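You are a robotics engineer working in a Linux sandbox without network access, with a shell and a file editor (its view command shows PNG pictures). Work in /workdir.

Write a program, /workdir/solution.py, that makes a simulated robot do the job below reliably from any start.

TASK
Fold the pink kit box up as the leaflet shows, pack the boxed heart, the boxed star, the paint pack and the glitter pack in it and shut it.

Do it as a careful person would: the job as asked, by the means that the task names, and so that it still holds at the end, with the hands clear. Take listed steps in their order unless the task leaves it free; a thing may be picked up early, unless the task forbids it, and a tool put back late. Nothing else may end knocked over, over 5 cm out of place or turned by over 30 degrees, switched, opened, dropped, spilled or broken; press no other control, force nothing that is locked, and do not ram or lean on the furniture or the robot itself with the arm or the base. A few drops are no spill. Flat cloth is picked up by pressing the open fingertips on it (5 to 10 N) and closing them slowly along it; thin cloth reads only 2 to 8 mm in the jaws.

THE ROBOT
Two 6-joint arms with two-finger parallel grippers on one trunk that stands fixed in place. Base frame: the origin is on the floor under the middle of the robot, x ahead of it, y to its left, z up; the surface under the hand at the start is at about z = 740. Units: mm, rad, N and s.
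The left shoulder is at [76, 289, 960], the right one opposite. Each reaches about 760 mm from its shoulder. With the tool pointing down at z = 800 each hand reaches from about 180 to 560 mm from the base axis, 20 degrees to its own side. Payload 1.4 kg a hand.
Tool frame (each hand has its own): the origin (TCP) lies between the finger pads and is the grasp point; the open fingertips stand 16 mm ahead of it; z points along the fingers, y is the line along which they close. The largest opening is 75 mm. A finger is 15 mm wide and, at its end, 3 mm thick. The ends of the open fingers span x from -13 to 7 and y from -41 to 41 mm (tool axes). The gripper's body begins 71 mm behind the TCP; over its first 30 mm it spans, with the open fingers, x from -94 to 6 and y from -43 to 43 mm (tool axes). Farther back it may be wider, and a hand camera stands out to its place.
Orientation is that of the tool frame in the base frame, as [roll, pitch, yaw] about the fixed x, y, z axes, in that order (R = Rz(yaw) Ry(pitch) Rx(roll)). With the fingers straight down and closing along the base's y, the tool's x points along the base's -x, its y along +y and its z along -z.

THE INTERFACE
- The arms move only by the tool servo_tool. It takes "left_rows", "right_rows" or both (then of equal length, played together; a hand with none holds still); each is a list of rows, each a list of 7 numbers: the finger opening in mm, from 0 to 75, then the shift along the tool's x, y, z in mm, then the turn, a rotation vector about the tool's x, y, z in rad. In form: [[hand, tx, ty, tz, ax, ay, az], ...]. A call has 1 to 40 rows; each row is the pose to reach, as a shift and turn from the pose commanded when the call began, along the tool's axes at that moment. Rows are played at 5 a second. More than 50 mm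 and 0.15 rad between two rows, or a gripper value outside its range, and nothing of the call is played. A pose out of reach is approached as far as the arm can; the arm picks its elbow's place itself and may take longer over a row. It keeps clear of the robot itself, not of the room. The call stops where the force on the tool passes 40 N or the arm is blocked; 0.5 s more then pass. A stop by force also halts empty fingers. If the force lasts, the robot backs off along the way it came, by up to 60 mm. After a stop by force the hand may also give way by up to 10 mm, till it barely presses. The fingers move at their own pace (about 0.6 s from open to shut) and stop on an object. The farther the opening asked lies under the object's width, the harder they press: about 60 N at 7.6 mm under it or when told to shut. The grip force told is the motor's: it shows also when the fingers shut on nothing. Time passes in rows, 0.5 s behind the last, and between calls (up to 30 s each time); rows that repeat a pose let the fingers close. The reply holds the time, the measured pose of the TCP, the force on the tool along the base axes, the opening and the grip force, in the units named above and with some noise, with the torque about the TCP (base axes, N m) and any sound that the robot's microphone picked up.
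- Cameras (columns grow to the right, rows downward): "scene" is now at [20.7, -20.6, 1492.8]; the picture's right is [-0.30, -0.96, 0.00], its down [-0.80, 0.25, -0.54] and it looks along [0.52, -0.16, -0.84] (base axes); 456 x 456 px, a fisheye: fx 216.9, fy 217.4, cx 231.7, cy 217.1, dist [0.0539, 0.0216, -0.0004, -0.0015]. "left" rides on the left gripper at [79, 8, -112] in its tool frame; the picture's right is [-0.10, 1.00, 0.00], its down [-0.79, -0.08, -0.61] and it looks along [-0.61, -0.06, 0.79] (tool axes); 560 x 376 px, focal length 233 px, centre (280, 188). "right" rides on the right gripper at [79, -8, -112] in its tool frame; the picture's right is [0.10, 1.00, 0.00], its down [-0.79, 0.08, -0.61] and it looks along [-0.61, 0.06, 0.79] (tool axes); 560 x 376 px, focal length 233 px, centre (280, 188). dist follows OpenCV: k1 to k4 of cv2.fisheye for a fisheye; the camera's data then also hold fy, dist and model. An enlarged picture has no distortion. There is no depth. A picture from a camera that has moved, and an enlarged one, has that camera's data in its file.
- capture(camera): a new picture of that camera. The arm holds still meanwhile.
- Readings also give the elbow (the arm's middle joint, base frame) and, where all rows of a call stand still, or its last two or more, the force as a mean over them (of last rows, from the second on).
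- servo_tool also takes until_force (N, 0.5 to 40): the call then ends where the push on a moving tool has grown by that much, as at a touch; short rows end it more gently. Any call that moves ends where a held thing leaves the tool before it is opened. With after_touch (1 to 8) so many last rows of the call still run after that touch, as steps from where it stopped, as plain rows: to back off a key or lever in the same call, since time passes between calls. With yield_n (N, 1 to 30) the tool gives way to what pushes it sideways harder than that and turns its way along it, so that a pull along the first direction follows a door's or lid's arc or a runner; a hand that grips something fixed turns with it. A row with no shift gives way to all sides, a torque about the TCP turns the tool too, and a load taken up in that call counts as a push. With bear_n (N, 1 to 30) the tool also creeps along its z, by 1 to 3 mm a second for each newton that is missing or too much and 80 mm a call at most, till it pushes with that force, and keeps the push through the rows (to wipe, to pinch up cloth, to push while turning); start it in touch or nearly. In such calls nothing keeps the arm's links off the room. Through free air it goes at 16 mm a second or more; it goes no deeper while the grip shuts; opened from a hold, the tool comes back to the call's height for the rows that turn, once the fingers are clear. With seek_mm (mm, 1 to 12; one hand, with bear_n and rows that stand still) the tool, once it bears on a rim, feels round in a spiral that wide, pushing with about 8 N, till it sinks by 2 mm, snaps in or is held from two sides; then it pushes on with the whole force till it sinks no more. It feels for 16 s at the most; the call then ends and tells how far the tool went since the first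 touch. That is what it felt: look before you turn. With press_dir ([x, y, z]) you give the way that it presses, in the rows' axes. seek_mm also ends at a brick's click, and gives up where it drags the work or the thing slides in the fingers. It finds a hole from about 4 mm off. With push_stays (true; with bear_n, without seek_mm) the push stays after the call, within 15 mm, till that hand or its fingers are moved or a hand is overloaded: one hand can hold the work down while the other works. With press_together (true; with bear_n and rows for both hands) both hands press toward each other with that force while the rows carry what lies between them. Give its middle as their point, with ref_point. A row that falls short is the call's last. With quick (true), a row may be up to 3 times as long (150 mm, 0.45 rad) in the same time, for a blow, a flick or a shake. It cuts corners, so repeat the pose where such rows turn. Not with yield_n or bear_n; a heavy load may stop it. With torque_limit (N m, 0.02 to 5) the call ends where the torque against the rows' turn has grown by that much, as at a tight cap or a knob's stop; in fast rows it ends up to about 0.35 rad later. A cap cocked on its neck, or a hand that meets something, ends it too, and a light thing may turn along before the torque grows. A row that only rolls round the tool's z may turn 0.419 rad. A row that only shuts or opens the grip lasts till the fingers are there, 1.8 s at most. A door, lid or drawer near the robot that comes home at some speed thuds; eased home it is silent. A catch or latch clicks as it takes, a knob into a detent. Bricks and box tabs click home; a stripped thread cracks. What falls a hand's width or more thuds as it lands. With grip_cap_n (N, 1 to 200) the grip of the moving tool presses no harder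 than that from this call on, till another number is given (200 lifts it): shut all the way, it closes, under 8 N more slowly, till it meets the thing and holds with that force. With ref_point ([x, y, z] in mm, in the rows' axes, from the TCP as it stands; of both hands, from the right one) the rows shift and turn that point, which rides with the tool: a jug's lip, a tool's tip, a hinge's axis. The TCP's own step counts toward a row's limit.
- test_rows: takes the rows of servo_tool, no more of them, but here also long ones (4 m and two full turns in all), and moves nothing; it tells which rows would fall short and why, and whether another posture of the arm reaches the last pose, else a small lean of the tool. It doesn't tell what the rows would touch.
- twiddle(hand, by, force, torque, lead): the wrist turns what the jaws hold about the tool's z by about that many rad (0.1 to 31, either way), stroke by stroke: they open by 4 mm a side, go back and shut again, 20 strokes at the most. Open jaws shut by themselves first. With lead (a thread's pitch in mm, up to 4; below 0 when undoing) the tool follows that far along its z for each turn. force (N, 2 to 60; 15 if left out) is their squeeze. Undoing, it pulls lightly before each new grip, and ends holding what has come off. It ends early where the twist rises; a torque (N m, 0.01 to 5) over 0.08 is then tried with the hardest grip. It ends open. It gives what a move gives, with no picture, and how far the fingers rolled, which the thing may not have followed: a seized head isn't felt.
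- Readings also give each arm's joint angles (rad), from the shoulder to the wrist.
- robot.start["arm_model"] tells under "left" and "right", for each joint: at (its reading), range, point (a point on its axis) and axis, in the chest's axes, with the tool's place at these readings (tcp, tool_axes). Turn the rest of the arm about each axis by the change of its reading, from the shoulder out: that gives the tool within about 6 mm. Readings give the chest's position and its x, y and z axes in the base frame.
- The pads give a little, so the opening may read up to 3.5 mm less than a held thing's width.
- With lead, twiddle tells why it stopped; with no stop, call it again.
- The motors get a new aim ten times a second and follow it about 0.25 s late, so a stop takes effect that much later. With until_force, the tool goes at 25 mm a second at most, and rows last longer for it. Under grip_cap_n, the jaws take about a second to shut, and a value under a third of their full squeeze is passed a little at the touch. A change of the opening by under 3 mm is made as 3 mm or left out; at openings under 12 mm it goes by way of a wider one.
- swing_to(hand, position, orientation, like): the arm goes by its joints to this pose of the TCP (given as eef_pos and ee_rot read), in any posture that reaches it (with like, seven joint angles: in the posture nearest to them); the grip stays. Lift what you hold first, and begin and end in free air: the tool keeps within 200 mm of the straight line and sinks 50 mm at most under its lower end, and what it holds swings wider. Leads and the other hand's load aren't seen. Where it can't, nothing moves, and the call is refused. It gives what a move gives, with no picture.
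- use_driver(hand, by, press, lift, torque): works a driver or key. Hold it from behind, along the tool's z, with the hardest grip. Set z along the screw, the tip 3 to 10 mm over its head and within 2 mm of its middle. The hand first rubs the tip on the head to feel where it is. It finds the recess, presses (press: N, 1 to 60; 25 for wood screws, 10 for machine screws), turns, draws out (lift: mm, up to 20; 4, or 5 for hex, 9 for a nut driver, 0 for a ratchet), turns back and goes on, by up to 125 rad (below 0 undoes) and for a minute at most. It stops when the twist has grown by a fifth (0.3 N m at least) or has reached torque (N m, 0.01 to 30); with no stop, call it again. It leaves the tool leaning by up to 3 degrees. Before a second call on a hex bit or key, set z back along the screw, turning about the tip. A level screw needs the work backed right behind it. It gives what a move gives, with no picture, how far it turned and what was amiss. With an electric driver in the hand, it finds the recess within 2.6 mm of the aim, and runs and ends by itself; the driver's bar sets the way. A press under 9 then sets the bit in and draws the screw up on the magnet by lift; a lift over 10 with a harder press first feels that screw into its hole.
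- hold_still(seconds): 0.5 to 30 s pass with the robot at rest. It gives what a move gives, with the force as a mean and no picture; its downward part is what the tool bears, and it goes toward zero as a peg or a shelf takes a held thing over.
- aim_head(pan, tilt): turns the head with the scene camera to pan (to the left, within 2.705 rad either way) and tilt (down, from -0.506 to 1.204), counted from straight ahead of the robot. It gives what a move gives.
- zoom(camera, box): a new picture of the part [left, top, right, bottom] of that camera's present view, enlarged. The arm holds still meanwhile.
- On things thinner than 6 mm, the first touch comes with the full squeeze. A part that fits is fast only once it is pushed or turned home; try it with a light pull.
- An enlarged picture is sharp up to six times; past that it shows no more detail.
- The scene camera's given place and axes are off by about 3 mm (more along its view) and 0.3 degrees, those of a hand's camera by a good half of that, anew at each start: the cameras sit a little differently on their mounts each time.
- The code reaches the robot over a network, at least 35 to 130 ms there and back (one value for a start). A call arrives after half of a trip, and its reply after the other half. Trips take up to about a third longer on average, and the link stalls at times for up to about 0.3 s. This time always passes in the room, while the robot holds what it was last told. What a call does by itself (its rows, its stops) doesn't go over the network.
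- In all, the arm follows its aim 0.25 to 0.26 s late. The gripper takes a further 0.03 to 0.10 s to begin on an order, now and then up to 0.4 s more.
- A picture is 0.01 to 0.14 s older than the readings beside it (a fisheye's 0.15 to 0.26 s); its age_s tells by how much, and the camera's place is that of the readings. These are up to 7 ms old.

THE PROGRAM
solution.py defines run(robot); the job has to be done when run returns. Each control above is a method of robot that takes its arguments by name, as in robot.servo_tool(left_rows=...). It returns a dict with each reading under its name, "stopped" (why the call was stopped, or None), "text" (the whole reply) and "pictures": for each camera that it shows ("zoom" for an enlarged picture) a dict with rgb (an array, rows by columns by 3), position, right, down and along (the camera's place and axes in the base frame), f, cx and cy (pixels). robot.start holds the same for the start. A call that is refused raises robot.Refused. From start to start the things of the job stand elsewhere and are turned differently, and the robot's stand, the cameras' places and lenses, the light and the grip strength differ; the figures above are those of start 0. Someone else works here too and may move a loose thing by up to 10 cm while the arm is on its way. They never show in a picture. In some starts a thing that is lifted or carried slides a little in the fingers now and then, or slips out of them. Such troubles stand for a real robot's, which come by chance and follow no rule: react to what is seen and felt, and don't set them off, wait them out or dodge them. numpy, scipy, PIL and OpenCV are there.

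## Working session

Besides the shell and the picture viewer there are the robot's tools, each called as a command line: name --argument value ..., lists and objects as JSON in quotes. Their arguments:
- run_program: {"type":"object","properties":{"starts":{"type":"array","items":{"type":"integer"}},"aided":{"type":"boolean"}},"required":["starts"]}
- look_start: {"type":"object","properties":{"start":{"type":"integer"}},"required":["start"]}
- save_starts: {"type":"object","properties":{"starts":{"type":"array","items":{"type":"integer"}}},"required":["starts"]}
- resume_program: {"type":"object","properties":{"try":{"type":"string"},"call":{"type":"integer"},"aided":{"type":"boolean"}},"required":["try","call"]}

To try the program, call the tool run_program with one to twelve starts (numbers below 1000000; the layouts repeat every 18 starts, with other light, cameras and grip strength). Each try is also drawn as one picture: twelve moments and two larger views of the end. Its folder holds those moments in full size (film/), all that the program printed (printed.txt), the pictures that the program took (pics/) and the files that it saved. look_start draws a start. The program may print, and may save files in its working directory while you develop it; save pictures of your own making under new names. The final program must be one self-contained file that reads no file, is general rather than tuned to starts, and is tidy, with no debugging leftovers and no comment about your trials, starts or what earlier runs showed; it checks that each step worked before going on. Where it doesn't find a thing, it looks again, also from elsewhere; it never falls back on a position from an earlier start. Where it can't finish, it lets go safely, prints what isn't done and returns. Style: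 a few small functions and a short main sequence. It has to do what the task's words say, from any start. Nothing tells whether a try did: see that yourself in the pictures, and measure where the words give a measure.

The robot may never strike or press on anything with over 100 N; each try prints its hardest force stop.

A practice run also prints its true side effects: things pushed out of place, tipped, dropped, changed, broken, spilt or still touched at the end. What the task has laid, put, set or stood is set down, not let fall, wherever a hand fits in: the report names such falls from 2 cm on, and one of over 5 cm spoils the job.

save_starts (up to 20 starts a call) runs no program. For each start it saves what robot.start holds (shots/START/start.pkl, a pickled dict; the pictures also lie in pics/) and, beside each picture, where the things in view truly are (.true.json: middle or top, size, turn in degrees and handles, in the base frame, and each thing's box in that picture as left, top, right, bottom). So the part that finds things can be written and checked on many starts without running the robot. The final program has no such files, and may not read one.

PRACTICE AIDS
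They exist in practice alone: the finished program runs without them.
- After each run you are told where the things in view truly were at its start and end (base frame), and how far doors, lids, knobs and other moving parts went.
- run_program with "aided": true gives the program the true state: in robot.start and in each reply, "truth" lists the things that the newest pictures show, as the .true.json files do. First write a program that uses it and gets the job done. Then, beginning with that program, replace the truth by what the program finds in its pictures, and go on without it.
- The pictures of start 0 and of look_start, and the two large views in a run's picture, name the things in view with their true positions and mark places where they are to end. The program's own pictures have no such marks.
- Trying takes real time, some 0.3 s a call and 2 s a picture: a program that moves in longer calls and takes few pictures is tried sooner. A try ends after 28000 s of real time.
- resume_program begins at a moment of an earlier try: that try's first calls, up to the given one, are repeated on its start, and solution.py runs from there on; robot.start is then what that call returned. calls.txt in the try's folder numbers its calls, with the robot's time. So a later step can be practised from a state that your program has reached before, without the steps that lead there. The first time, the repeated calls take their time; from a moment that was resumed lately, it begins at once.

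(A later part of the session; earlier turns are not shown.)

```bash
cd /workdir; cat src/f_pack.py src/g_shut.py src/h_main.py src/dev.py
```

```text
class Hold:
    """How a hand holds an item: the fingertips' place and the tool's axes in the item's frame, and the width between the pads."""

    def __init__(self, arm, item, yaw, tilt):
        self.arm, self.width = arm, item.size[0 if yaw % 180 else 1]
        self.point, self.R = vec(0, 0, 4), tilted(attitude(yaw), tilt)

    def over(self, place, height=0):
        return place.at(*self.point) + height * UP, place.R @ self.R

    def strain(self, *places):
        return sum(self.arm.strain([self.over(place)]) for place in places)

    def full(self):
        return abs(self.arm.opening + 1 - self.width) < 5


def take(rig, item, goals, yaws):
    """Looks at the item from above and grips it so that it can be laid at one of the goals; gives the hold and that goal."""
    arms = sorted(rig.arms, key=lambda arm: np.linalg.norm(item.origin - arm.points[0]))
    for _ in range(3):
        options = [(Hold(arm, item, yaw + flip, tilt), goal)
                   for tilt, arm, yaw, flip, goal in product((15, 28, 5), arms, yaws, (0, 180), goals)]
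        hold, goal = easiest(options, lambda option: option[0].strain(item, option[1]))
        arm, before = hold.arm, Frame(**item.pose)
        rig.go(arm, (*hold.over(item, 110), min(75, hold.width + 30), FREE), hold.over(item, 55))
        if not spot_item(hand_view(rig, arm), item, 130):
            raise Failed(f"the {item.name} is gone")
        item.pose["yaw"], arms = before.yaw + wrap(item.yaw - before.yaw, 180), [arm]
        say('take', item.name, arm.side, hold.width, 'tilt %.0f' % np.degrees(np.arccos(-hold.R[2, 2])), item.origin[:2], item.origin[:2] - before.origin[:2], round(item.yaw - before.yaw), 'strain %.0f' % hold.strain(item, goal))  #dev
        if np.linalg.norm(item.origin - before.origin) < 12 and abs(item.yaw - before.yaw) < 12:
            break
    rig.track(arm, hold.over(item, 40), hold.over(item, 20), hold.over(item))
    tell(arm, item)  #dev
    if arm.where()[0][2] > TABLE + 12:
        raise Failed(f"the fingers do not get round the {item.name}")
    rig.go(arm, (None, None, 0), grip_cap_n=25)
    if not hold.full():
        raise Failed(f"the {item.name} is not in the fingers")
    point = item.local(arm.where()[0])
    hold.point = point - hold.R[:, 1] * (hold.R[:, 1] @ point)
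    say('  grip', arm.opening, hold.point)  #dev
    return hold, goal


def lay_down(rig, hold, place, heights):
    """Lowers the held item through these heights till it rests, then opens the fingers a little and leaves."""
    arm, trim = hold.arm, FREE[:3]
    for pose in [hold.over(place, height) for height in heights]:
        trim = rig.track(arm, pose, trim=trim)
        if arm.where()[0][2] > pose[0][2] + 9:
            tell(arm, place, 'stuck')  #dev
            raise Failed("something is in the item's way")
    tell(arm, place, 'laid')  #dev
    rig.go(arm, (None, None, hold.width + 7), grip_cap_n=200)
    rig.go(arm, (arm.aim[0] + 30 * UP,), (arm.aim[0] + 90 * UP,), step=12)


def move_item(rig, item, goal, yaws, height, descent):
    """Carries the item at this height and lays it at the goal. If it does not go down there, it is put back."""
    hold, goal = take(rig, item, [Frame(*goal.origin[:2], goal.yaw + flip) for flip in (0, 180)], yaws)
    begin, end = [bearing(-(place.R @ hold.R)[:, 0]) for place in (item, goal)]
    halfway = Frame(*(item.origin + goal.origin)[:2] / 2, item.yaw + (end - begin) / 2)
    way = [hold.over(place, height) for place in (item, halfway, goal)]
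    try:
        rig.go(hold.arm, *way, step=25)
        if not hold.full():
            raise Failed(f"the {item.name} slipped from the fingers")
        lay_down(rig, hold, goal, descent)
    except Failed:
        if hold.full():
            rig.go(hold.arm, *way[::-1], step=25)
            lay_down(rig, hold, item, (12, -1))
        raise


def awkward(point):
    """By how much a point lies too near or too far for a hand to grip there in any direction."""
    return max(0, 290 - point[0], np.hypot(point[0] - 60, abs(point[1]) - 300) - 460)


def cramped(box, point):
    """By how much a point is awkward or lacks room from the blank: now, on its way and at the work place."""
    gaps = []
    for place in underway(box):
        x, y, _ = place.local(point)
        gaps.append(np.hypot(max(0, abs(x) - 131), max(0, abs(y - 49) - 209)))
    return max(awkward(point), 75 - min(gaps))


def bare_spots(view):
    """The places on the table that show nothing but wood all around."""
    odd = cv2.medianBlur(view.unlike((0, 0)), 5)
    around = np.array([vec(x, y, 0) for x, y in product(range(-56, 57, 8), repeat=2) if np.hypot(x, y) < 60])
    spots = [vec(x, y, TABLE) for x, y in product(range(300, 541, 20), range(-540, 541, 20))]
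    return [spot for spot in spots
            if np.mean(map_coordinates(odd, view.project(spot + around)[:, ::-1].T, order=1, cval=1) > 0.2) < 0.02]


def lay_aside(rig, box, item):
    """Moves an item to a bare spot near it and out of the blank's way."""
    spots = [spot for spot in bare_spots(survey(rig)) if spot[1] * item.origin[1] > 0]
    if not spots:
        raise Failed("there is no bare spot on the table")
    spot = min(spots, key=lambda spot: 30 * cramped(box, spot) + np.linalg.norm(spot - item.origin))
    say('aside', item.name, item.origin[:2], '->', spot[:2], cramped(box, spot))  #dev
    move_item(rig, item, Frame(*spot[:2], 0), (0, 90) if item.size[0] < 60 else (0,), 28, (12, -1))


def put_aside(rig, box, item):
    """Clears the item away if it lies where the box is to be folded."""
    find_item(rig, item)
    achieve(rig, f"moving the {item.name} aside", lambda: cramped(box, item.origin) < 18,
            lambda: lay_aside(rig, box, item), lambda: find_item(rig, item), 5)


def in_place(view, box, item):
    """Whether the view shows the item's key colour at the item's place in the box."""
    top = [box.at(*item.place + item.size[:2] * share, 20) for share in product(np.linspace(-0.5, 0.5, 15), repeat=2)]
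    return map_coordinates(view.keyed(item), view.project(np.array(top))[:, ::-1].T, order=0).mean() > 0.17


def pack(rig, box, item):
    def lay_in():
        if awkward(item.origin) > 18:
            return lay_aside(rig, box, item)
        goal = Frame(*box.at(item.place[0], item.place[1] + next(shifts), 0)[:2], box.yaw)
        move_item(rig, item, goal, (item.across,), 68 if box.local(item.origin)[1] < 60 else 92, (56, 48, 34, 22, 8, 2))

    def check():
        item.packed = in_place(look(rig, box), box, item)
        say('packed?', item.name, item.packed, *[box.local(vec(*t['centre'])) for k, t in rig.robot.truth.items() if k == item.name])  #dev
        if not item.packed:
            find_item(rig, item)

    shifts = cycle((0, 4, -4))
    check()
    achieve(rig, f"packing the {item.name}", lambda: item.packed, lay_in, check, 7)


def lower_lid(rig, box):
    """The left hand holds a side wall down while the right one pushes the lid up and over, till the wings are in."""
    def raising(angle):
        along, normal = back.axes(max(angle, 62))
        tip = back.at(angle, back.length) - np.interp(angle, [15, 62], [14, 28]) * along - 3 * normal
        return tip, back.tool(arm, -45), 0, back.force(max(angle, 40), 1.5)

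    def lowering(angle):
        return lid.at(angle, np.interp(angle, [90, 140], [85, 75]), 3), None, 0, lid.force(angle, 2.8)

    holder, arm = rig.arms
    back, lid = Crease(box, -50, 61.5, 90, 159.5), Crease(box, -50, 61.5, 90, 113.5, 47.3)
    press_on(rig, holder, box.at(-86.5, -38, 46), Crease(box, 0, -61.5, -90, 45).tool(holder, -45), 22)
    rig.go(arm, (back.at(0, 200, -110), back.tool(arm, -45), 0, FREE))
    rig.go(arm, (back.at(0, 190, -6),), (back.at(0, 146, -6),), *map(raising, range(18, 60, 6)), step=12)
    tell(arm, box); snap(rig, box, 'a54', 520)  #dev
    rig.go(arm, *map(raising, range(60, 91, 6)), *map(lowering, range(96, 121, 6)), step=12)
    tell(arm, box); snap(rig, box, 'a120', 520)  #dev
    rig.go(arm, *map(lowering, range(126, 151, 6)), step=12)
    tell(arm, box); snap(rig, box, 'a150', 520)  #dev
    rig.go(holder, (vec(*holder.where()[0][:2], holder.aim[0][2]),), (None, None, None, FREE), (box.at(-86.5, -110, 90),))
    tell(arm, box); snap(rig, box, 'free', 520)  #dev


def tuck_flap(rig, box):
    """The left fingers straddle the flap's crease and steer the flap in, while the right ones back the box."""
    def steering(angle, bend):
        along, normal = lid.axes(angle + bend)
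        on_flap, on_lid = lid.at(angle, 113.5) + 24 * along - 1.3 * normal, lid.at(angle, 88, 1.3)
        on_flap[2] = max(on_flap[2], TABLE + 49)
        across = on_lid - on_flap
        lean = np.degrees(np.arcsin(unit(across)[2]))
        force = np.clip((bend - 53) / 10, 0, 4) * normal + np.interp(angle, [163, 168], [1, 4]) * lid.axes(angle)[1]
        return (on_flap + on_lid) / 2, front.tool(arm, -max(lean, 5)), np.linalg.norm(across), shove(force)

    arm, backing = rig.arms
    lid, front = Crease(box, 30, 61.5, 90, 113.5, 47.3), Crease(box, 30, -61.5, -90, 45)
    tip, R, opening, _ = steering(148, 55)
    rig.go(arm, (tip + box.R @ vec(0, -50, 35), R, opening, FREE), (tip + 15 * UP,))
    trim = rig.track(arm, (tip + 8 * UP,), (tip + 3 * UP,), steering(149, 56))
    tell(arm, box); snap(rig, box, 'taken')  #dev
    foot = box.at(30, 65, 0)
    rig.go(backing, (backing.aim[0] + box.R @ vec(0, 25, 20), None, 0, FREE), (box.at(30, 100, 60), lid.tool(backing, -17)),
           (foot + box.R @ vec(0, 8, 10),))
    rig.go(backing, (foot + 4 * UP,), (foot,), (None, None, None, shove(-20 * UP)), step=5)
    tell(backing, box); snap(rig, box, 'backed')  #dev
    trim = rig.track(arm, *[steering(*w) for w in ((150, 70), (150, 85), (151, 100), (152, 112), (153, 115), (156, 115), (159, 115))], trim=trim)
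    tell(arm, box); snap(rig, box, 'a159')  #dev
    trim = rig.track(arm, *[steering(*w) for w in ((162, 112), (165, 105), (168, 100), (171, 95))], trim=trim)
    tell(arm, box); snap(rig, box, 'a171')  #dev
    rig.track(arm, *[steering(*w) for w in ((175, 90), (178, 88), (181, 88))], trim=trim)
    tell(arm, box); snap(rig, box, 'a181')  #dev
    rig.wait(20)
    rig.lift_off(backing)
    tip = arm.where()[0]
    rig.go(arm, (tip, None, None, FREE), (tip + 8 * UP,), step=2)
    rig.go(arm, (tip + 80 * UP,), step=10)


def achieve(rig, task, done, act, check, tries=3):
    """Acts and checks, again and again, till the task is done."""
    for _ in range(tries):
        if done():
            return
        try:
            act()
        except Failed as reason:
            say('!!', task, reason)  #dev
            print(f"Trouble while {task}: {reason}.")
            rig.let_go()
        check()
    if not done():
        raise Failed(f"{task} did not work")


def fetch(rig, box):
    """Brings the box to the work place, with its front toward the left arm and its lid toward the right one."""
    achieve(rig, "sliding the box into reach",
            lambda: np.linalg.norm(box.origin - WORK.origin) < 25 and abs(wrap(box.yaw - WORK.yaw)) < 10,
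            lambda: carry(rig, box), lambda: look(rig, box), 4)


def fold(rig, box, panel, angle, method, tries=3, **how):
    """Works on a panel till it stays folded by this angle."""
    def act():
        if panel[0] != "side":
            fetch(rig, box)
        method(rig, box, panel, **how)

    name = panel if isinstance(panel, str) else panel[0]
    achieve(rig, f"folding the {name}", lambda: box.pose[panel] >= angle, act, lambda: look(rig, box, panel), tries)


def get_ready(rig):
    """Finds the flat blank and calibrates both arms on it."""
    rig.park()
    rig.robot.aim_head(pan=0.0, tilt=1.1)
    rig.head, box = View(rig.robot.capture(camera="scene")["pictures"]["scene"]), Box(*WORK.origin[:2], 0)
    rig.box = box  #dev
    search_box(survey(rig), box)
    look(rig, box)
    for arm in rig.arms:
        for _ in range(3):
            before, agreed = box.origin, calibrate(rig, arm, box)
            look(rig, box)
            if agreed and np.linalg.norm(box.origin - before) < 3:
                break
        else:
            raise Failed(f"the {arm.side} arm could not be calibrated")
    return box


def lock_front(rig, box):
    def act():
        fetch(rig, box)
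        roll_front(rig, box)
        check()
        if box.pose["front wall"] > 78:
            flatten_top(rig, box)

    def check():
        box.pose["wall top"] = 84
        look(rig, box, "front wall", "inner wall")

    fold(rig, box, "front wall", 8, tip_up)
    checkpoint(rig, 'ftip')  #dev
    rig.clicks = 0
    achieve(rig, "locking the front wall", lambda: rig.clicks and box.pose["front wall"] > 78, act, check, 4)
    box.pose.update(dict.fromkeys(["front wall", "wall top", "inner wall", *product(["side", "front ear"], (1, -1))], 90))


def shut(rig, box):
    def act():
        fetch(rig, box)
        lower_lid(rig, box)
        tuck_flap(rig, box)

    def check():
        box.pose.update({"back wall": 89, "lid": 91, "flap": 88})
        look(rig, box, "back wall", "lid")

    achieve(rig, "shutting the lid", lambda: box.pose["back wall"] + box.pose["lid"] > 176, act, check)


# ---------------------------------------------------------------- dev only
import pickle, base64, traceback, zlib, time
np.set_printoptions(precision=1, suppress=True, linewidth=170)
QUIET=False
class Rec:
    def __init__(s,robot,n0=0):
        s.r=robot; s.start=robot.start; s.Refused=robot.Refused; s.log=[('start',{},robot.start)]; s.n=n0; s.truth={}; s.cps={}; s.fresh=set(); s.lines=[]; s.note(robot.start)
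    def note(s,r):
        if r.get('truth'): s.fresh={t['name'].replace('pink kit box ','') for t in r['truth']}
        for t in r.get('truth') or []: s.truth[t['name'].replace('pink kit box ','')]=t
    def __getattr__(s,n):
        f=getattr(s.r,n)
        def call(**k):
            r=f(**k); s.n+=1; s.log.append((n,k,r)); s.note(r); r['n']=s.n
            if n=='servo_tool':
                x=[l for l in r['text'].split('\n') if not l.startswith(('left_','right_','chest','head','time')) and 'joints allow' not in l and 'stops so far' not in l]
                if x: say('  !',' | '.join(x)[:200])
            return r
        return call
    def save(s):
        pickle.dump(s.log,open('log.pkl','wb')); pickle.dump(s.cps,open('cps.pkl','wb')); open('dev.txt','w').write('\n'.join(s.lines)+'\n')
REC=None
def say(*a):
    if REC is None: return print(*a)
    REC.lines.append('[%d] '%REC.n+' '.join(str(x) for x in a))
NAMES={'front wall':'front wall','wall top':'wall top','inner wall':'inner wall','back wall':'back wall','lid':'lid','flap':'lid flap'}
for _s,_n in((1,'right'),(-1,'left')):
    NAMES.update({('side',_s):_n+' side',('front ear',_s):_n+' front ear',('back ear',_s):_n+' back ear',('wing',_s):_n+' lid wing'})
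SHORT={'left side':'LS','right side':'RS','left front ear':'LF','right front ear':'RF','left back ear':'LB','right back ear':'RB','front wall':'FW','wall top':'WT','inner wall':'IW','back wall':'BW','lid':'LID','left lid wing':'LW','right lid wing':'RW','lid flap':'FL'}
def report(rig,box,parts,fit):
    T=rig.robot.truth; t=T.get('pink kit box'); p=box.pose; rig.robot.log[-1][2]['fit']=dict(p)
    say('look %s q%.2f'%(vec(p['x'],p['y'],p['yaw']),fit.covered()[1]),'err %s'%vec(p['x']-t['centre'][0],p['y']-t['centre'][1],wrap(p['yaw']-t['yaw'])) if t else '',
        *['%s %.0f/%s'%(SHORT[NAMES[k]],p[k],'%.0f'%T[NAMES[k]]['now'] if NAMES[k] in rig.robot.fresh else '?') for k in parts])
def snap(rig,box,label='',span=440,cam=None):
    if QUIET: return
    overhead(rig,box.at(0,20,20),span); T=rig.robot.truth; seen=rig.robot.fresh
    if 'pink kit box' in T:
        t=T['pink kit box']
        say('%s: box %s %.0f t%.0f |'%(label,vec(*t['centre']).astype(int),t['yaw'],t['tilt']),*['%s%s%.0f'%(v,'=' if k in seen else '~',T[k]['now']) for k,v in SHORT.items() if k in T and abs(T[k]['now'])>1])
    if cam: rig.robot.capture(camera=cam)
def tell(arm,box,label=''):
    say('  ',label,arm.side[0],'aim',box.local(arm.aim[0]),'is',box.local(arm.where()[0]),'F',arm.force@box.R,'o',arm.opening)
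def plain(o,memo):
    if id(o) in memo: return memo[id(o)]
    if type(o).__name__ in('Arm','Frame','View','Box','Item'):
        memo[id(o)]=r={'__c':type(o).__name__}
        r.update({k:plain(v,memo) if type(o).__name__!='View' or k not in('rgb','light','tint','pink') else np.zeros((456,0)) for k,v in o.__dict__.items()}); return r
    if isinstance(o,dict): return {k:plain(v,memo) for k,v in o.items()}
    if isinstance(o,(list,tuple)): return type(o)(plain(v,memo) for v in o)
    return o
def unplain(o,memo):
    if id(o) in memo: return memo[id(o)]
    if isinstance(o,dict) and '__c' in o:
        memo[id(o)]=r=object.__new__(globals()[o['__c']]); r.__dict__.update({k:unplain(v,memo) for k,v in o.items() if k!='__c'}); return r
    if isinstance(o,dict): return {k:unplain(v,memo) for k,v in o.items()}
    if isinstance(o,(list,tuple)): return type(o)(unplain(v,memo) for v in o)
    return o
def checkpoint(rig,name):
    d={k:v for k,v in rig.__dict__.items() if k!='robot'}
    rig.robot.cps[name]=(rig.robot.n,rig.robot.truth.copy(),pickle.dumps(plain(d,{}))); say('== cp',name,'t=%.0f'%(time.time()-T0))
def run(robot):
    global REC,T0
    T0=time.time()
    if RESUME:
        n,truth,d=pickle.loads(base64.b64decode(RESUME)); REC=robot=Rec(robot,n); robot.truth={**truth,**robot.truth}
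        rig=object.__new__(Rig); rig.__dict__.update(unplain(pickle.loads(d),{})); rig.robot=robot
    else:
        REC=robot=Rec(robot); rig=Rig(robot)
    try: experiment(rig); say('DONE')
    except Exception as e:
        say('\n'.join(l[:150] for l in traceback.format_exc().split('\n') if l.startswith('  File') or not l.startswith(' '))[-600:]); print('ERROR',repr(e)[:150])
    finally:
        say('t=%.0f'%(time.time()-T0)); robot.save()
```

```bash
cd /workdir; cat st.py lib.py ed.py; python3 st.py 048
```

```text
"""st.py run [from_cp] -> compact status of each start"""
import sys,glob,re
for d in sorted(glob.glob(f'runs/{sys.argv[1]}_*'),key=lambda d:int(re.findall(r'start(\d+)',d)[0])):
    try: T=open(d+'/dev.txt').read().split('\n')
    except Exception: print(d,'no log'); continue
    out=[]; on=len(sys.argv)<3
    for l in T:
        b=re.sub(r'^\[\d+\] ','',l)
        if b.startswith('== cp'):
            on=on or b.split()[2]==sys.argv[2]
            if on: out.append('<%s %s>'%(b.split()[2],l.split(']')[0][1:]))
        elif not on: continue
        elif b.startswith('look'):
            x=re.sub(r'look \[[^]]*\] q[0-9.-]+ (err \[[^]]*\])? ?','',b)
            if x: out.append(x.replace(' ',''))
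        elif b.startswith('!!') or 'Failed' in b or 'Error' in b or b.startswith('DONE') or b.startswith('t=') or b.startswith('not seen'): out.append('{'+b[:110]+'}')
        elif b.startswith('carry'): out.append('carry')
        elif b.startswith('packed?'): out.append(b[8:].replace('  ',' '))
    print(d[5:],' '.join(out),'\n')
import glob,pickle
for f in sorted(glob.glob('/workdir/src/?_*.py')): exec(compile(open(f).read(),f,'exec'))
np.set_printoptions(precision=1, suppress=True, linewidth=170)
def start(s): return pickle.load(open(f'/workdir/shots/{s}/start.pkl','rb'))
def log(r): return pickle.load(open((glob.glob(f'/workdir/runs/{r}/log.pkl')+glob.glob(f'/workdir/runs/{r}*/log.pkl'))[0],'rb'))
import json
def truth0(s):
    T={}
    for f in glob.glob(f'/workdir/shots/{s}/pics/*.true.json'): T.update({t['name']:t for t in json.load(open(f))['things']})
    return T
def say(*a): print(*a)
def tell(*a): pass
def snap(*a,**k): pass
def report(*a): pass
def checkpoint(*a): pass
def unplain(o,memo):
    if id(o) in memo: return memo[id(o)]
    if isinstance(o,dict) and '__c' in o:
        memo[id(o)]=r=object.__new__(globals()[o['__c']]); r.__dict__.update({k:unplain(v,memo) for k,v in o.items() if k!='__c'}); return r
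    if isinstance(o,dict): return {k:unplain(v,memo) for k,v in o.items()}
    if isinstance(o,(list,tuple)): return type(o)(unplain(v,memo) for v in o)
    return o
def cp(run,name):
    n,t,d=pickle.load(open(f'/workdir/runs/{run}/cps.pkl','rb'))[name]; rig=object.__new__(Rig); rig.__dict__.update(unplain(pickle.loads(d),{})); rig.n=n; return rig
def sub(f,a,b,n=1):
    f='/workdir/src/'+f if '/' not in f else f
    s=open(f).read(); assert a in s,(f,a); open(f,'w').write(s.replace(a,b) if n==0 else s.replace(a,b,n))
def span(f,a,b,new):
    f='/workdir/src/'+f
    s=open(f).read(); i=s.index(a); j=s.index(b,i) if b else len(s); open(f,'w').write(s[:i]+new+s[j:])
048_start1 <ready 39> <aside 108> RS20/? RS22/? RS24/? RS30/? RS31/? RS51/? RS81/? LS23/23 LS34/34 LS48/48 LS80/81 <sides 220> carry <turned 226> RF89/86 LF87/? RB87/86 LB86/? <ears 278> FW14/16 <ftip 285> FW50/50IW18/47 FW50/50IW18/47 FW90/89IW10/98 FW90/89IW32/90 <front 337> RW25/26 RW45/45 RW100/96 LW17/18 LW24/30 LW21/44 LW53/54 LW100/99 <wings 415> FL25/23 FL52/50 <flap 434> BW12/14 <btip 441> paint pack False [-67.5 376.2  8. ] paint pack True [-27.7 -21.7 11. ] glitter pack False [-168.1 347.7  8. ] glitter pack True [ 42.3 -18.7 11. ] boxed heart False [-119.4 -266.4  8. ] boxed heart True [-33.7 25.9 11. ] boxed star False [ -10.6 -321.6  8. ] boxed star True [35.7 22.6 11. ] <packed 521> BW84/87LID110/93 <shut 569> {DONE} {t=1942} 

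048_start15 <ready 39> {!! moving the paint pack aside something is in the item's way} {<run_path>.Failed: moving the glitter pack aside did not work} {t=403} 

048_start20 <ready 39> <aside 108> RS22/22 RS36/35 RS84/83 LS12/12 LS20/22 LS26/26 LS32/? LS51/52 LS81/82 <sides 196> carry <turned 202> RF88/86 LF87/? RB86/86 LB86/? <ears 254> FW17/16 <ftip 261> FW92/89IW30/96 FW90/89IW10/90 <front 292> RW2/1 RW2/0 RW1/0 RW22/22 RW44/43 RW98/94 LW12/16 LW25/32 LW52/52 LW98/96 <wings 392> FL26/25 FL53/51 <flap 411> BW12/14 <btip 418> paint pack False [ 66. 384.6  8. ] paint pack True [-26. -21.8 11. ] glitter pack False [-134.3 362.4  8. ] glitter pack True [ 45.1 -21.6 11. ] boxed heart False [ -25.4 -274.9  8. ] boxed heart True [-35.6 25.5 11. ] boxed star False [-127.4 -274.1  8. ] boxed star True [33.4 24. 11. ] <packed 498> BW83/87LID112/? <shut 542> {DONE} {t=1809} 

048_start22 <ready 39> <aside 93> RS26/23 RS35/33 RS79/78 LS25/24 LS48/48 LS82/82 <sides 153> carry <turned 159> RF88/86 LF87/? RB86/86 LB85/? <ears 211> FW10/? FW9/? <ftip 219> carry {!! locking the front wall the ears are in the inner wall's way} FW54/?IW99/2 FW54/?IW102/2 carry FW90/89IW9/98 FW90/89IW10/89 <front 294> RW23/24 RW48/47 RW102/98 LW11/16 LW30/29 LW44/42 LW99/98 <wings 364> FL25/24 FL52/51 <flap 383> BW11/14 <btip 390> paint pack False [ 50.8 374.8  8. ] paint pack True [-24.5 -18.3 11. ] glitter pack False [-111.1 354.6  8. ] glitter pack True [ 44.8 -18.2 11. ] boxed heart False [ -33.8 -274.3  8. ] boxed heart True [-35.3 27.7 11. ] boxed star False [-130. -280.5  8. ] boxed star True [35.7 24.8 11. ] <packed 470> BW84/87LID102/? <shut 514> {DONE} {t=1703} 

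048_start23 <ready 39> <aside 93> RS26/24 RS36/35 RS84/83 LS26/23 LS46/46 LS82/83 <sides 153> carry <turned 159> RF88/86 LF86/? RB87/86 LB86/? <ears 211> FW18/16 <ftip 218> FW90/89IW32/98 FW90/89IW34/90 <front 249> RW24/25 RW46/46 RW100/97 LW19/19 LW28/30 carry LW36/40 LW100/98 <wings 329> FL24/25 FL50/49 <flap 348> BW12/14 <btip 355> paint pack False [-99.8 377.6  8. ] paint pack True [-27. -19.7 11. ] glitter pack False [ -2.1 378.3  8. ] glitter pack True [ 46. -19.3 11. ] boxed heart False [ 50.6 -298.4  8. ] boxed heart True [-35.4 26.7 11. ] boxed star False [-146.6 -230.   8. ] boxed star True [34.1 25.8 11. ] <packed 435> BW84/87LID102/? <shut 479> {DONE} {t=1623} 

048_start24 <ready 39> <aside 112> RS19/21 RS36/39 RS34/39 RS35/40 RS36/40 RS80/82 LS12/17 LS22/25 {!! folding the side the left hand does not reach [476.  79. 759.]} LS42/44 LS16/20 LS26/30 {!! folding the side a move was stopped: stopped in row 3 (right hand): the arm was blocked (hand on something } LS17/23 LS26/30 {<run_path>.Failed: folding the side did not work} {t=746} 

048_start25 <ready 39> <aside 108> RS23/20 RS36/36 RS83/83 LS19/19 LS32/32 LS45/46 LS80/80 <sides 178> carry <turned 184> RF88/86 LF86/? RB86/86 LB86/? <ears 239> FW15/? <ftip 246> FW90/?IW10/? FW90/?IW10/? <front 277> RW25/26 RW52/50 RW101/97 LW19/21 LW24/32 LW42/47 LW99/98 <wings 350> FL22/22 FL50/50 <flap 369> BW10/14 <btip 376> paint pack False [-129.9 357.   8. ] paint pack True [-31.2 -21.8 11. ] glitter pack False [-26.9 375.2  8. ] glitter pack True [ 38.4 -20.4 11. ] boxed heart False [ 57.8 -297.   8. ] boxed heart True [-40.7 23.9 11. ] boxed star False [-123.9 -300.4  8. ] boxed star True [30.4 24.9 11. ] <packed 456> carry BW82/87LID104/? <shut 506> {DONE} {t=1649} 

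048_start28 <ready 39> <aside 93> RS22/22 RS32/35 RS46/46 RS80/80 LS22/22 LS32/36 LS46/48 LS79/81 <sides 172> carry <turned 178> RF87/86 LF86/? RB87/? LB86/? <ears 230> FW14/? <ftip 237> carry FW88/?IW11/? FW90/?IW10/? <front 285> {!! folding the wing a move was stopped: stopped in row 6 (right hand): the force on the tool passed its limit } RW-7/2 RW22/25 RW48/47 RW100/97 LW25/15 LW27/25 LW34/35 LW42/51 LW98/98 <wings 383> FL18/24 FL48/50 <flap 402> BW12/14 <btip 409> paint pack False [ 57.1 358.5  8. ] paint pack True [-26.5 -23.2 11. ] glitter pack False [-142.9 357.8  8. ] glitter pack True [ 45.4 -21.6 11. ] boxed heart False [ -66.6 -357.6  8. ] boxed heart True [-34. 23. 11.] boxed star False [-160.1 -300.4  8. ] boxed star True [34.5 22.2 11. ] <packed 489> carry BW82/87LID104/? <shut 539> {DONE} {t=1728} 

048_start30 <ready 39> <aside 78> RS15/16 RS20/? RS23/? RS32/? RS46/? RS79/? LS17/18 LS30/33 LS47/48 LS82/83 <sides 175> carry {<run_path>.Failed: the left hand does not reach [473.  -0. 850.]} {t=628} 

048_start31 <ready 39> <aside 93> RS25/25 RS40/40 RS84/84 LS15/? LS20/? LS28/? LS36/? LS80/? <sides 173> carry <turned 179> RF89/86 LF87/? RB86/? LB86/? <ears 231> FW16/? <ftip 238> FW90/?IW10/? FW90/?IW10/? <front 269> RW26/27 RW49/49 RW102/99 LW24/21 LW27/35 LW52/52 LW98/96 <wings 343> FL28/26 FL50/49 <flap 362> BW12/14 <btip 369> paint pack False [ 55.4 364.8  8. ] {!! packing the paint pack something is in the item's way} paint pack True [-26.7 -16.7 11. ] glitter pack False [-144.2 357.5  8. ] glitter pack True [ 46.4 -15.8 11. ] boxed heart False [ -16.5 -367.9  8. ] boxed heart True [-33.5 29.9 11. ] boxed star False [-116.7 -377.5  8. ] boxed star True [36.2 27.7 11. ] <packed 451> BW84/87LID102/? <shut 495> {DONE} {t=1656} 

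048_start32 <ready 39> <aside 93> RS23/24 RS39/40 RS82/82 LS21/? LS38/? LS81/? <sides 153> carry <turned 159> RF88/? LF86/? RB87/? LB86/? <ears 211> FW14/? <ftip 218> FW50/?IW21/54 FW50/?IW22/54 FW50/?IW26/62 FW51/?IW36/62 FW50/?IW46/63 FW50/?IW45/63 FW90/?IW26/? FW90/?IW16/? <front 318> RW22/26 RW53/52 RW100/98 LW30/21 LW34/33 LW47/49 LW97/96 <wings 387> {!! folding the flap a move was stopped: stopped in row 6 (right hand): the force on the tool passed its limit } FL2/1 FL24/27 FL47/50 <flap 424> BW12/14 <btip 431> paint pack False [ 57.8 356.2  8. ] paint pack True [-29.9 -22.7 11. ] glitter pack False [-146.6 347.1  8. ] glitter pack True [ 40.1 -22.5 11. ] boxed heart False [ 81.5 -331.7  8. ] boxed heart True [-36.8 24.5 11. ] boxed star False [ -17.5 -324.7  8. ] boxed star True [33.5 26.6 11. ] <packed 511> BW82/87LID112/? <shut 555> {DONE} {t=1854} 

048_start35 <ready 39> {!! moving the boxed star aside the boxed star is gone} {!! moving the boxed star aside the boxed star is gone} {!! moving the boxed star aside the boxed star is gone} {!! moving the boxed star aside the boxed star is gone} <aside 141> {!! folding the side a move was stopped: stopped in row 5 (left hand): the arm was blocked (hand on something o} RS6/? RS18/? RS30/? RS49/? RS84/? LS29/25 LS51/50 LS83/82 <sides 222> carry <turned 228> RF90/86 LF87/? RB86/86 LB87/? <ears 280> FW14/? <ftip 287> FW92/89IW32/? FW93/89IW29/? <front 321> RW22/23 RW44/42 RW101/97 LW15/21 LW18/33 LW58/56 LW102/99 <wings 390> FL33/24 FL57/51 <flap 409> BW12/14 <btip 416> paint pack False [ 47.8 360.5  8. ] paint pack True [-25. -20. 11.] glitter pack False [-134.  352.2  8. ] glitter pack True [ 48.3 -16.7 11. ] boxed heart False [-133.9 -400.7  8. ] boxed heart True [-34. 27. 11.] boxed star False [-146.7 -308.2  8. ]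 boxed star True [37. 25.4 11. ] <packed 500> BW84/87LID112/? <shut 547> {DONE} {t=1809} 
```

```bash
cd /workdir; cat runs/048_start15/dev.txt | cut -c1-200; echo ------; cat runs/048_start24/dev.txt | cut -c1-200
```

```text
[7] look [451.7 176.9 291.2] q0.96 err [ 0.7 -1.1  0.2]
[21] left [0.8 0.7 0.7 0.8 1.6 0.7 0.7] [ 0.2 -1.2 -0.   1.1 -0.2 -2.2] [10.5 -0.7 -1.1 -1.4 -0.5  2.6]
[23] look [452.2 177.4 291.3] q0.96 err [ 1.2 -0.6  0.3]
[37] right [2.3 1.4 1.  0.9] [ 0.3 -2.3  0.2 -1.2  2.1  2.9] [-1.5  6.5 -5.4 -2.1 -0.2  2.2]
[39] look [452.  176.9 291.3] q0.96 err [ 1.  -1.1  0.3]
[39] == cp ready t=101
[42] aside paint pack [ 324.2 -114. ] -> [ 500. -360.] 0
[44] take paint pack right 26.0 tilt 15 [ 325.9 -114.2] [ 1.6 -0.2] 0 strain 0
[47]     r aim [-1.7 -1.9  1.8] is [-0.1  0.1  5.2] F [-0.2  1.2  1.4] o 55.8
[48]   grip 25.6 [-0.  0.  3.]
[51]    stuck r aim [-1.6 -0.4 -1.2] is [ 1.8  0.9 12.5] F [ 3.8 -1.1  4.6] o 25.2
[54]    laid r aim [-1.6  0.6 -0.1] is [ 1.1  0.3 10.9] F [-2.5 -0.8  9.2] o 25.2
[56] !! moving the paint pack aside something is in the item's way
[62] aside paint pack [ 326.9 -117.2] -> [ 480. -360.] 0
[64] take paint pack right 26.0 tilt 15 [ 328.  -116.7] [1.1 0.4] 0 strain 0
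[67]     r aim [-0.7 -1.3  1.2] is [0.9 0.2 5. ] F [-0.  -0.4  1.2] o 55.8
[68]   grip 25.6 [0.2 0.  2.2]
[71]    laid r aim [-1.6  0.  -1.9] is [-0.5 -1.4  2.9] F [-2.9  0.3  3.9] o 25.6
[79] aside glitter pack [491.9 -27. ] -> [ 300. -340.] 16.993574729289975
[81] take glitter pack right 40.0 tilt 15 [496. -25.] [4.1 2. ] 1 strain 0
[84]     r aim [0.4 0.4 1.5] is [ 2.4 -2.1  6.5] F [ 0.  -0.6  1.3] o 70.2
[85]   grip 38.9 [-0.  -0.7  2.8]
[88]    laid r aim [-1.3  0.1 -0.4] is [ 0.3 -1.7  3.3] F [0.3 0.3 5.4] o 38.9
[94] aside glitter pack [ 298.6 -336.2] -> [ 540. -300.] 26.62645351020869
[96] take glitter pack right 40.0 tilt 15 [ 297.1 -339.6] [-1.5 -3.3] 0 strain 0
[99]     r aim [-2.5  1.1  1.5] is [-1.9  0.9  3.5] F [-1.9  0.7  1.1] o 70.2
[100]   grip 38.9 [0.  1.  2.8]
[103]    laid r aim [-0.2  1.6 -1.3] is [ 1.8 -0.2  5.2] F [-0.3 -0.4  2.7] o 38.9
[109] aside glitter pack [ 536.9 -299.1] -> [ 300. -340.] 16.993574729289975
[111] take glitter pack right 40.0 tilt 15 [ 538.8 -299.7] [ 1.9 -0.6] 2 strain 0
[114]     r aim [-0.5  0.8  0.1] is [-0.4 -0.   5.6] F [ 0.6 -0.9  1.6] o 70.2
[115]   grip 38.9 [ 0.  -1.4  1.1]
[118]    laid r aim [-0.3 -2.8 -1.4] is [ 1.1 -2.   0.6] F [0.3 0.6 1.1] o 38.9
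[124] aside glitter pack [ 299.9 -338.4] -> [ 540. -300.] 26.62645351020869
[126] take glitter pack right 40.0 tilt 15 [ 298.1 -341.8] [-1.7 -3.4] 0 strain 0
[129]     r aim [-1.3  0.3  1.8] is [-0.7 -0.5  3.9] F [ 0.1 -0.2  0.7] o 70.2
[130]   grip 38.9 [0.  0.7 2. ]
[133]    laid r aim [-1.8  3.3 -3.7] is [1.3 0.7 5. ] F [3.4 0.  3.8] o 38.9
[139] aside glitter pack [ 535.3 -298.4] -> [ 300. -340.] 16.993574729289975
[141] take glitter pack right 40.0 tilt 15 [ 534.9 -299.9] [-0.4 -1.5] 0 strain 0
[144]     r aim [-0.8  1.8  1.1] is [1.2 0.3 4.7] F [2.9 0.5 0.5] o 70.2
[145]   grip 38.9 [ 0.  -0.1  2.7]
[148]    laid r aim [-2.2  0.4 -0. ] is [-0.2 -0.2  1.7] F [-0.2  0.5  1.5] o 38.9
[153] Traceback (most recent call last):
  File "solution.py", line 1322, in run
  File "solution.py", line 1348, in experiment
  File "solution.py", line 1330, in s_aside
  File "solution.py", line 1082, in put_aside
  File "solution.py", line 1182, in achieve
<run_path>.Failed: moving the glitter pack aside did not work

[153] t=403
------
[7] look [454.1 -76.5 271.4] q0.99 err [-5.9 -3.5 -0.6]
[21] left [0.8 0.4 1.  0.6 1.2 0.4 1. ] [ 0.2 -0.9  0.1  0.4  1.2  1.5] [ 2.2 -6.4  2.4 -0.3  1.3 -0.1]
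[23] look [454.4 -76.5 271.4] q0.99 err [-5.6 -3.5 -0.6]
[37] right [1.4 0.9 0.6 1.3 1.1 0.9 1.2] [-0.2 -1.1 -0.2  3.2 -0.1  0.4] [11.5 -5.3 -1.7  0.6 -1.6  1.2]
[39] look [454.4 -76.  271.4] q0.99 err [-5.6 -3.  -0.6]
[39] == cp ready t=105
[42] aside paint pack [ 538.  -315.3] -> [ 480. -380.] 0
[44] take paint pack right 26.0 tilt 15 [ 536.8 -315.7] [-1.2 -0.3] 0 strain 0
[47]     r aim [-1.8 -1.8  0. ] is [-0.  -0.8  3.9] F [ 0.3 -0.8  0.7] o 56.3
[48]   grip 25.5 [-0.7  0.   1.4]
[51]    laid r aim [-1.3 -0.2 -1.6] is [0.3 0.1 2.3] F [1.  0.2 3. ] o 25.5
[59] aside glitter pack [ 511.9 -241.4] -> [ 380. -380.] 0
[61] take glitter pack right 26.0 tilt 15 [ 539.  -274.3] [ 27.1 -32.9] -4 strain 0
[63] take glitter pack right 26.0 tilt 15 [ 563.  -306.7] [ 23.9 -32.4] -1 strain 0
[65] take glitter pack right 26.0 tilt 15 [ 563.2 -308.2] [ 0.2 -1.5] 0 strain 0
[68]     r aim [-2.  -0.5  0.1] is [ 0.3 -0.3  5.1] F [1.3 0.1 0.2] o 56.0
[69]   grip 24.9 [0.3 0.  5.1]
[72]    laid r aim [-0.2  0.5  2.2] is [ 2.3 -0.3  7.3] F [ 1.9 -0.1  1.9] o 24.9
[80] aside boxed heart [306.1 175.5] -> [300. 280.] 0
[82] take boxed heart left 46.0 tilt 5 [306.4 171.2] [ 0.3 -4.3] 0 strain 0
[85]     l aim [ 0.4 -1.7  1.7] is [0.5 0.3 3.2] F [-0.3 -0.6  0.7] o 74.2
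[86]   grip 44.9 [0.9 0.  3.5]
[89]    laid l aim [-0.6  0.9  0.9] is [ 1.5 -0.2  3.2] F [-0.6 -0.5  3.3] o 44.9
[97] aside boxed star [542.2 178.1] -> [500. 260.] 0
[99] take boxed star left 46.0 tilt 15 [541.4 177.7] [-0.8 -0.4] 0 strain 0
[102]     l aim [-1.1  1.5 -1.1] is [ 0.5 -0.3  4.5] F [ 0.2 -0.  -0.6] o 75.1
[103]   grip 44.9 [0.1 0.  1.5]
[106]    laid l aim [ 0.2 -1.5 -2.3] is [-0.2  0.5  1.4] F [3.7 0.  2.8] o 44.9
[112] look [454.4 -76.  271.4] q0.99 err [-5.6 -3.  -0.6]
[112] == cp aside t=291
[112] pry ('side', 1) 0 right tilt 0 [86.5  0.   1.3]
[115]    landed r aim [101.5  -1.4   0.9] is [103.7   3.7   3.2] F [-0.8 -1.1 18.6] o 73.9
[117]   bite 59.5 63.5
[118]    rolled r aim [91.7 -0.  17.2] is [99.2  3.4 20.9] F [ 5.7 -1.3 24.9] o 48.4
[119] roll: box [460 -73 741] -88 t0 | RS=39
[123] look [454.4 -76.5 271.5] q0.99 err [-5.6 -3.5 -0.5] RS 19/21
[123] pry ('side', 1) 26 right tilt 0 [86.5 -0.   1.3]
[126]    landed r aim [97.7  0.   4. ] is [94.4  2.1  5.4] F [ 3.3  1.6 27.9] o 72.2
[127]   ! stopped in row 22 (right hand): the force on the tool passed its limit at 40 N (the readings are from after the stop); the commanded pose is now the measured one
[128]    rolled r aim [80.3 -0.  19.3] is [75.7 14.7 19. ] F [ 4.3  0.9 20.4] o 41.2
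[129] roll: box [475 -47 741] -90 t0 | RS=48
[135] look [469.6 -46.5 270.2] q0.98 err [-5.4 -3.5  0.2] RS 36/39
[136] look [469.4 -46.5 270.2] q0.98 err [-5.6 -3.5  0.2] RS 34/39
[136] pry ('side', 1) 26 right tilt 0 [ 86.5 -18.    1.3]
[139]    landed r aim [ 97.7 -18.    4. ] is [ 94.6 -15.6   6.4] F [ 3.2  1.8 26.2] o 73.7
[140]   ! stopped in row 22 (right hand): the force on the tool passed its limit at 40 N (the readings are from after the stop); the commanded pose is now the measured one
[141]    rolled r aim [ 80.3 -18.   19.3] is [49.3 14.7 19.6] F [ 3.3 -0.5 24. ] o 43.5
[142] roll: box [498 -14 741] -90 t0 | RS=82
[143]   ! stopped in row 1 (right hand): the force on the tool passed its limit at 41 N (the readings are from after the stop); the commanded pose is now the measured one
[149] look [492.4 -12.7 269.2] q0.98 err [-4.6 -2.7 -0.8] RS 35/40
[150] look [492.9 -12.7 269.2] q0.98 err [-4.1 -2.7 -0.8] RS 36/40
[150] pry ('side', 1) 43 right tilt 10 [ 86.5 -36.    1.3]
[153]    landed r aim [ 90.1 -36.    4. ] is [ 86.  -36.3   6.2] F [ 3.6 -0.5 26.6] o 74.5
[154]    rolled r aim [ 63.9 -36.    9.1] is [ 59.4 -34.9  14.9] F [ 1.2  0.8 23.7] o 22.9
[155] roll: box [497  -9 741] -90 t0 | RS=137 RF=-5 RB=-5
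[160] look [492.1 -12.2 269.2] q0.98 err [-4.9 -3.2  0.2] RS 80/82
[160] pry ('side', -1) 0 left tilt 10 [-86.5 -18.    1.3]
[163]    landed l aim [-102.3  -19.5    0.9] is [-102.6  -14.2    5.6] F [ 1.1  0.7 19.1] o 73.9
[164]   bite 64.5 67.0
[165]    rolled l aim [-89.5 -18.   17.9] is [-94.5 -15.2  22.3] F [-5.3 -5.2 26.2] o 51.6
[166] roll: box [497  -4 741] -91 t0 | LS=42 RS=82
[170] look [491.6  -8.2 268.8] q0.98 err [-5.4 -3.2 -0.2] LS 12/17
[170] pry ('side', -1) 0 left tilt 10 [-86.5 -18.    1.3]
[173]    landed l aim [-103.1  -18.3    0.9] is [-101.2  -13.7    6.3] F [ 2.3  0.7 19.5] o 73.1
[176]   bite 54.5 55.1
[177]    rolled l aim [-97.  -18.   15.3] is [-103.1  -17.1   20.1] F [-5.6 -0.4 23.1] o 39.4
[178] roll: box [497   1 741] -92 t0 | LS=53 RS=82
[182] look [491.6  -2.2 268.1] q0.98 err [-5.4 -3.2  0.1] LS 22/25
[182] pry ('side', -1) 26 left tilt 10 [-86.5 -18.    1.3]
[185]    landed l aim [-97.7 -18.    4. ] is [-94.7 -16.2   8.2] F [-4.8 -0.6 25.2] o 73.4
[186]    rolled l aim [-80.3 -18.   19.3] is [-78.1 -16.4  21.3] F [-3.8  0.5 21.5] o 41.5
[187] roll: box [497   1 741] -92 t0 | LS=85 RS=82
[187] !! folding the side the left hand does not reach [476.  79. 759.]
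[191] look [493.4 -20.7 269.7] q0.98 err [-4.6 -3.7 -0.3] LS 42/44
[191] pry ('side', -1) 43 right tilt 10 [-86.5 -36.    1.3]
[194]    landed r aim [-90.1 -36.    4. ] is [-94.3 -31.8  10.9] F [-0.1 -2.8 20.1] o 74.8
[195]    rolled r aim [-63.9 -36.    9.1] is [-62.6 -38.5  13.6] F [-0.1 -1.9 14.3] o 21.5
[196] roll: box [499 -13 741] -92 t0 | LS=20 RS=82 LW~2
[201] look [493.9 -17.2 267.7] q0.98 err [-5.1 -3.2 -0.3] LS 16/20
[201] pry ('side', -1) 26 left tilt 10 [-86.5 -36.    1.3]
[204]    landed l aim [-97.7 -36.    4. ] is [-92.8 -34.4   8.6] F [-4.  -0.5 26.3] o 74.2
[205]    rolled l aim [-80.3 -36.   19.3] is [-85.9 -35.9  23.2] F [-1.   3.1 22.5] o 43.8
[206] roll: box [500 -18 742] -91 t0 | LS=64 RS=81 LW=1
[210] look [496.4 -23.  268.3] q0.98 err [-5.6 -4.  -0.7] LS 26/30
[210] pry ('side', -1) 26 right tilt 10 [-86.5 -36.    1.3]
[213]    landed r aim [-97.7 -36.    4. ] is [-91.7 -41.5   5.3] F [-1.4 -0.8 21.2] o 73.7
[214]   ! stopped in row 3 (right hand): the arm was blocked (hand on something outside); the commanded pose is now the measured one
[214] !! folding the side a move was stopped: stopped in row 3 (right hand): the arm was blocked (hand on something outside); the commanded pose is now the measured one
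[220] look [496.1 -42.  272. ] q0.98 err [-4.9 -4.   0. ] LS 17/23
[220] pry ('side', -1) 26 right tilt 10 [-86.5 -18.    1.3]
[223]    landed r aim [-97.7 -18.    4. ] is [-98.3 -16.1   3.5] F [  7.8 -13.1  23.9] o 74.2
[224]   ! stopped in row 22 (right hand): the held thing left the tool; the commanded pose is now the measured one
[225]    rolled r aim [-80.3 -18.   19.3] is [-89.9 -18.7  21.6] F [-5.7  1.5 11.7] o 42.6
[226] roll: box [501 -50 742] -88 t0 | LS=30 RS=81 LW=1
[232] look [495.6 -60.2 272.2] q0.98 err [-5.4 -4.2  0.2] LS 26/30
[232] Traceback (most recent call last):
  File "solution.py", line 1322, in run
  File "solution.py", line 1348, in experiment
  File "solution.py", line 1333, in s_sides
  File "solution.py", line 1200, in fold
  File "solution.py", line 1182, in achieve
<run_path>.Failed: folding the side did not work

[232] t=746
```

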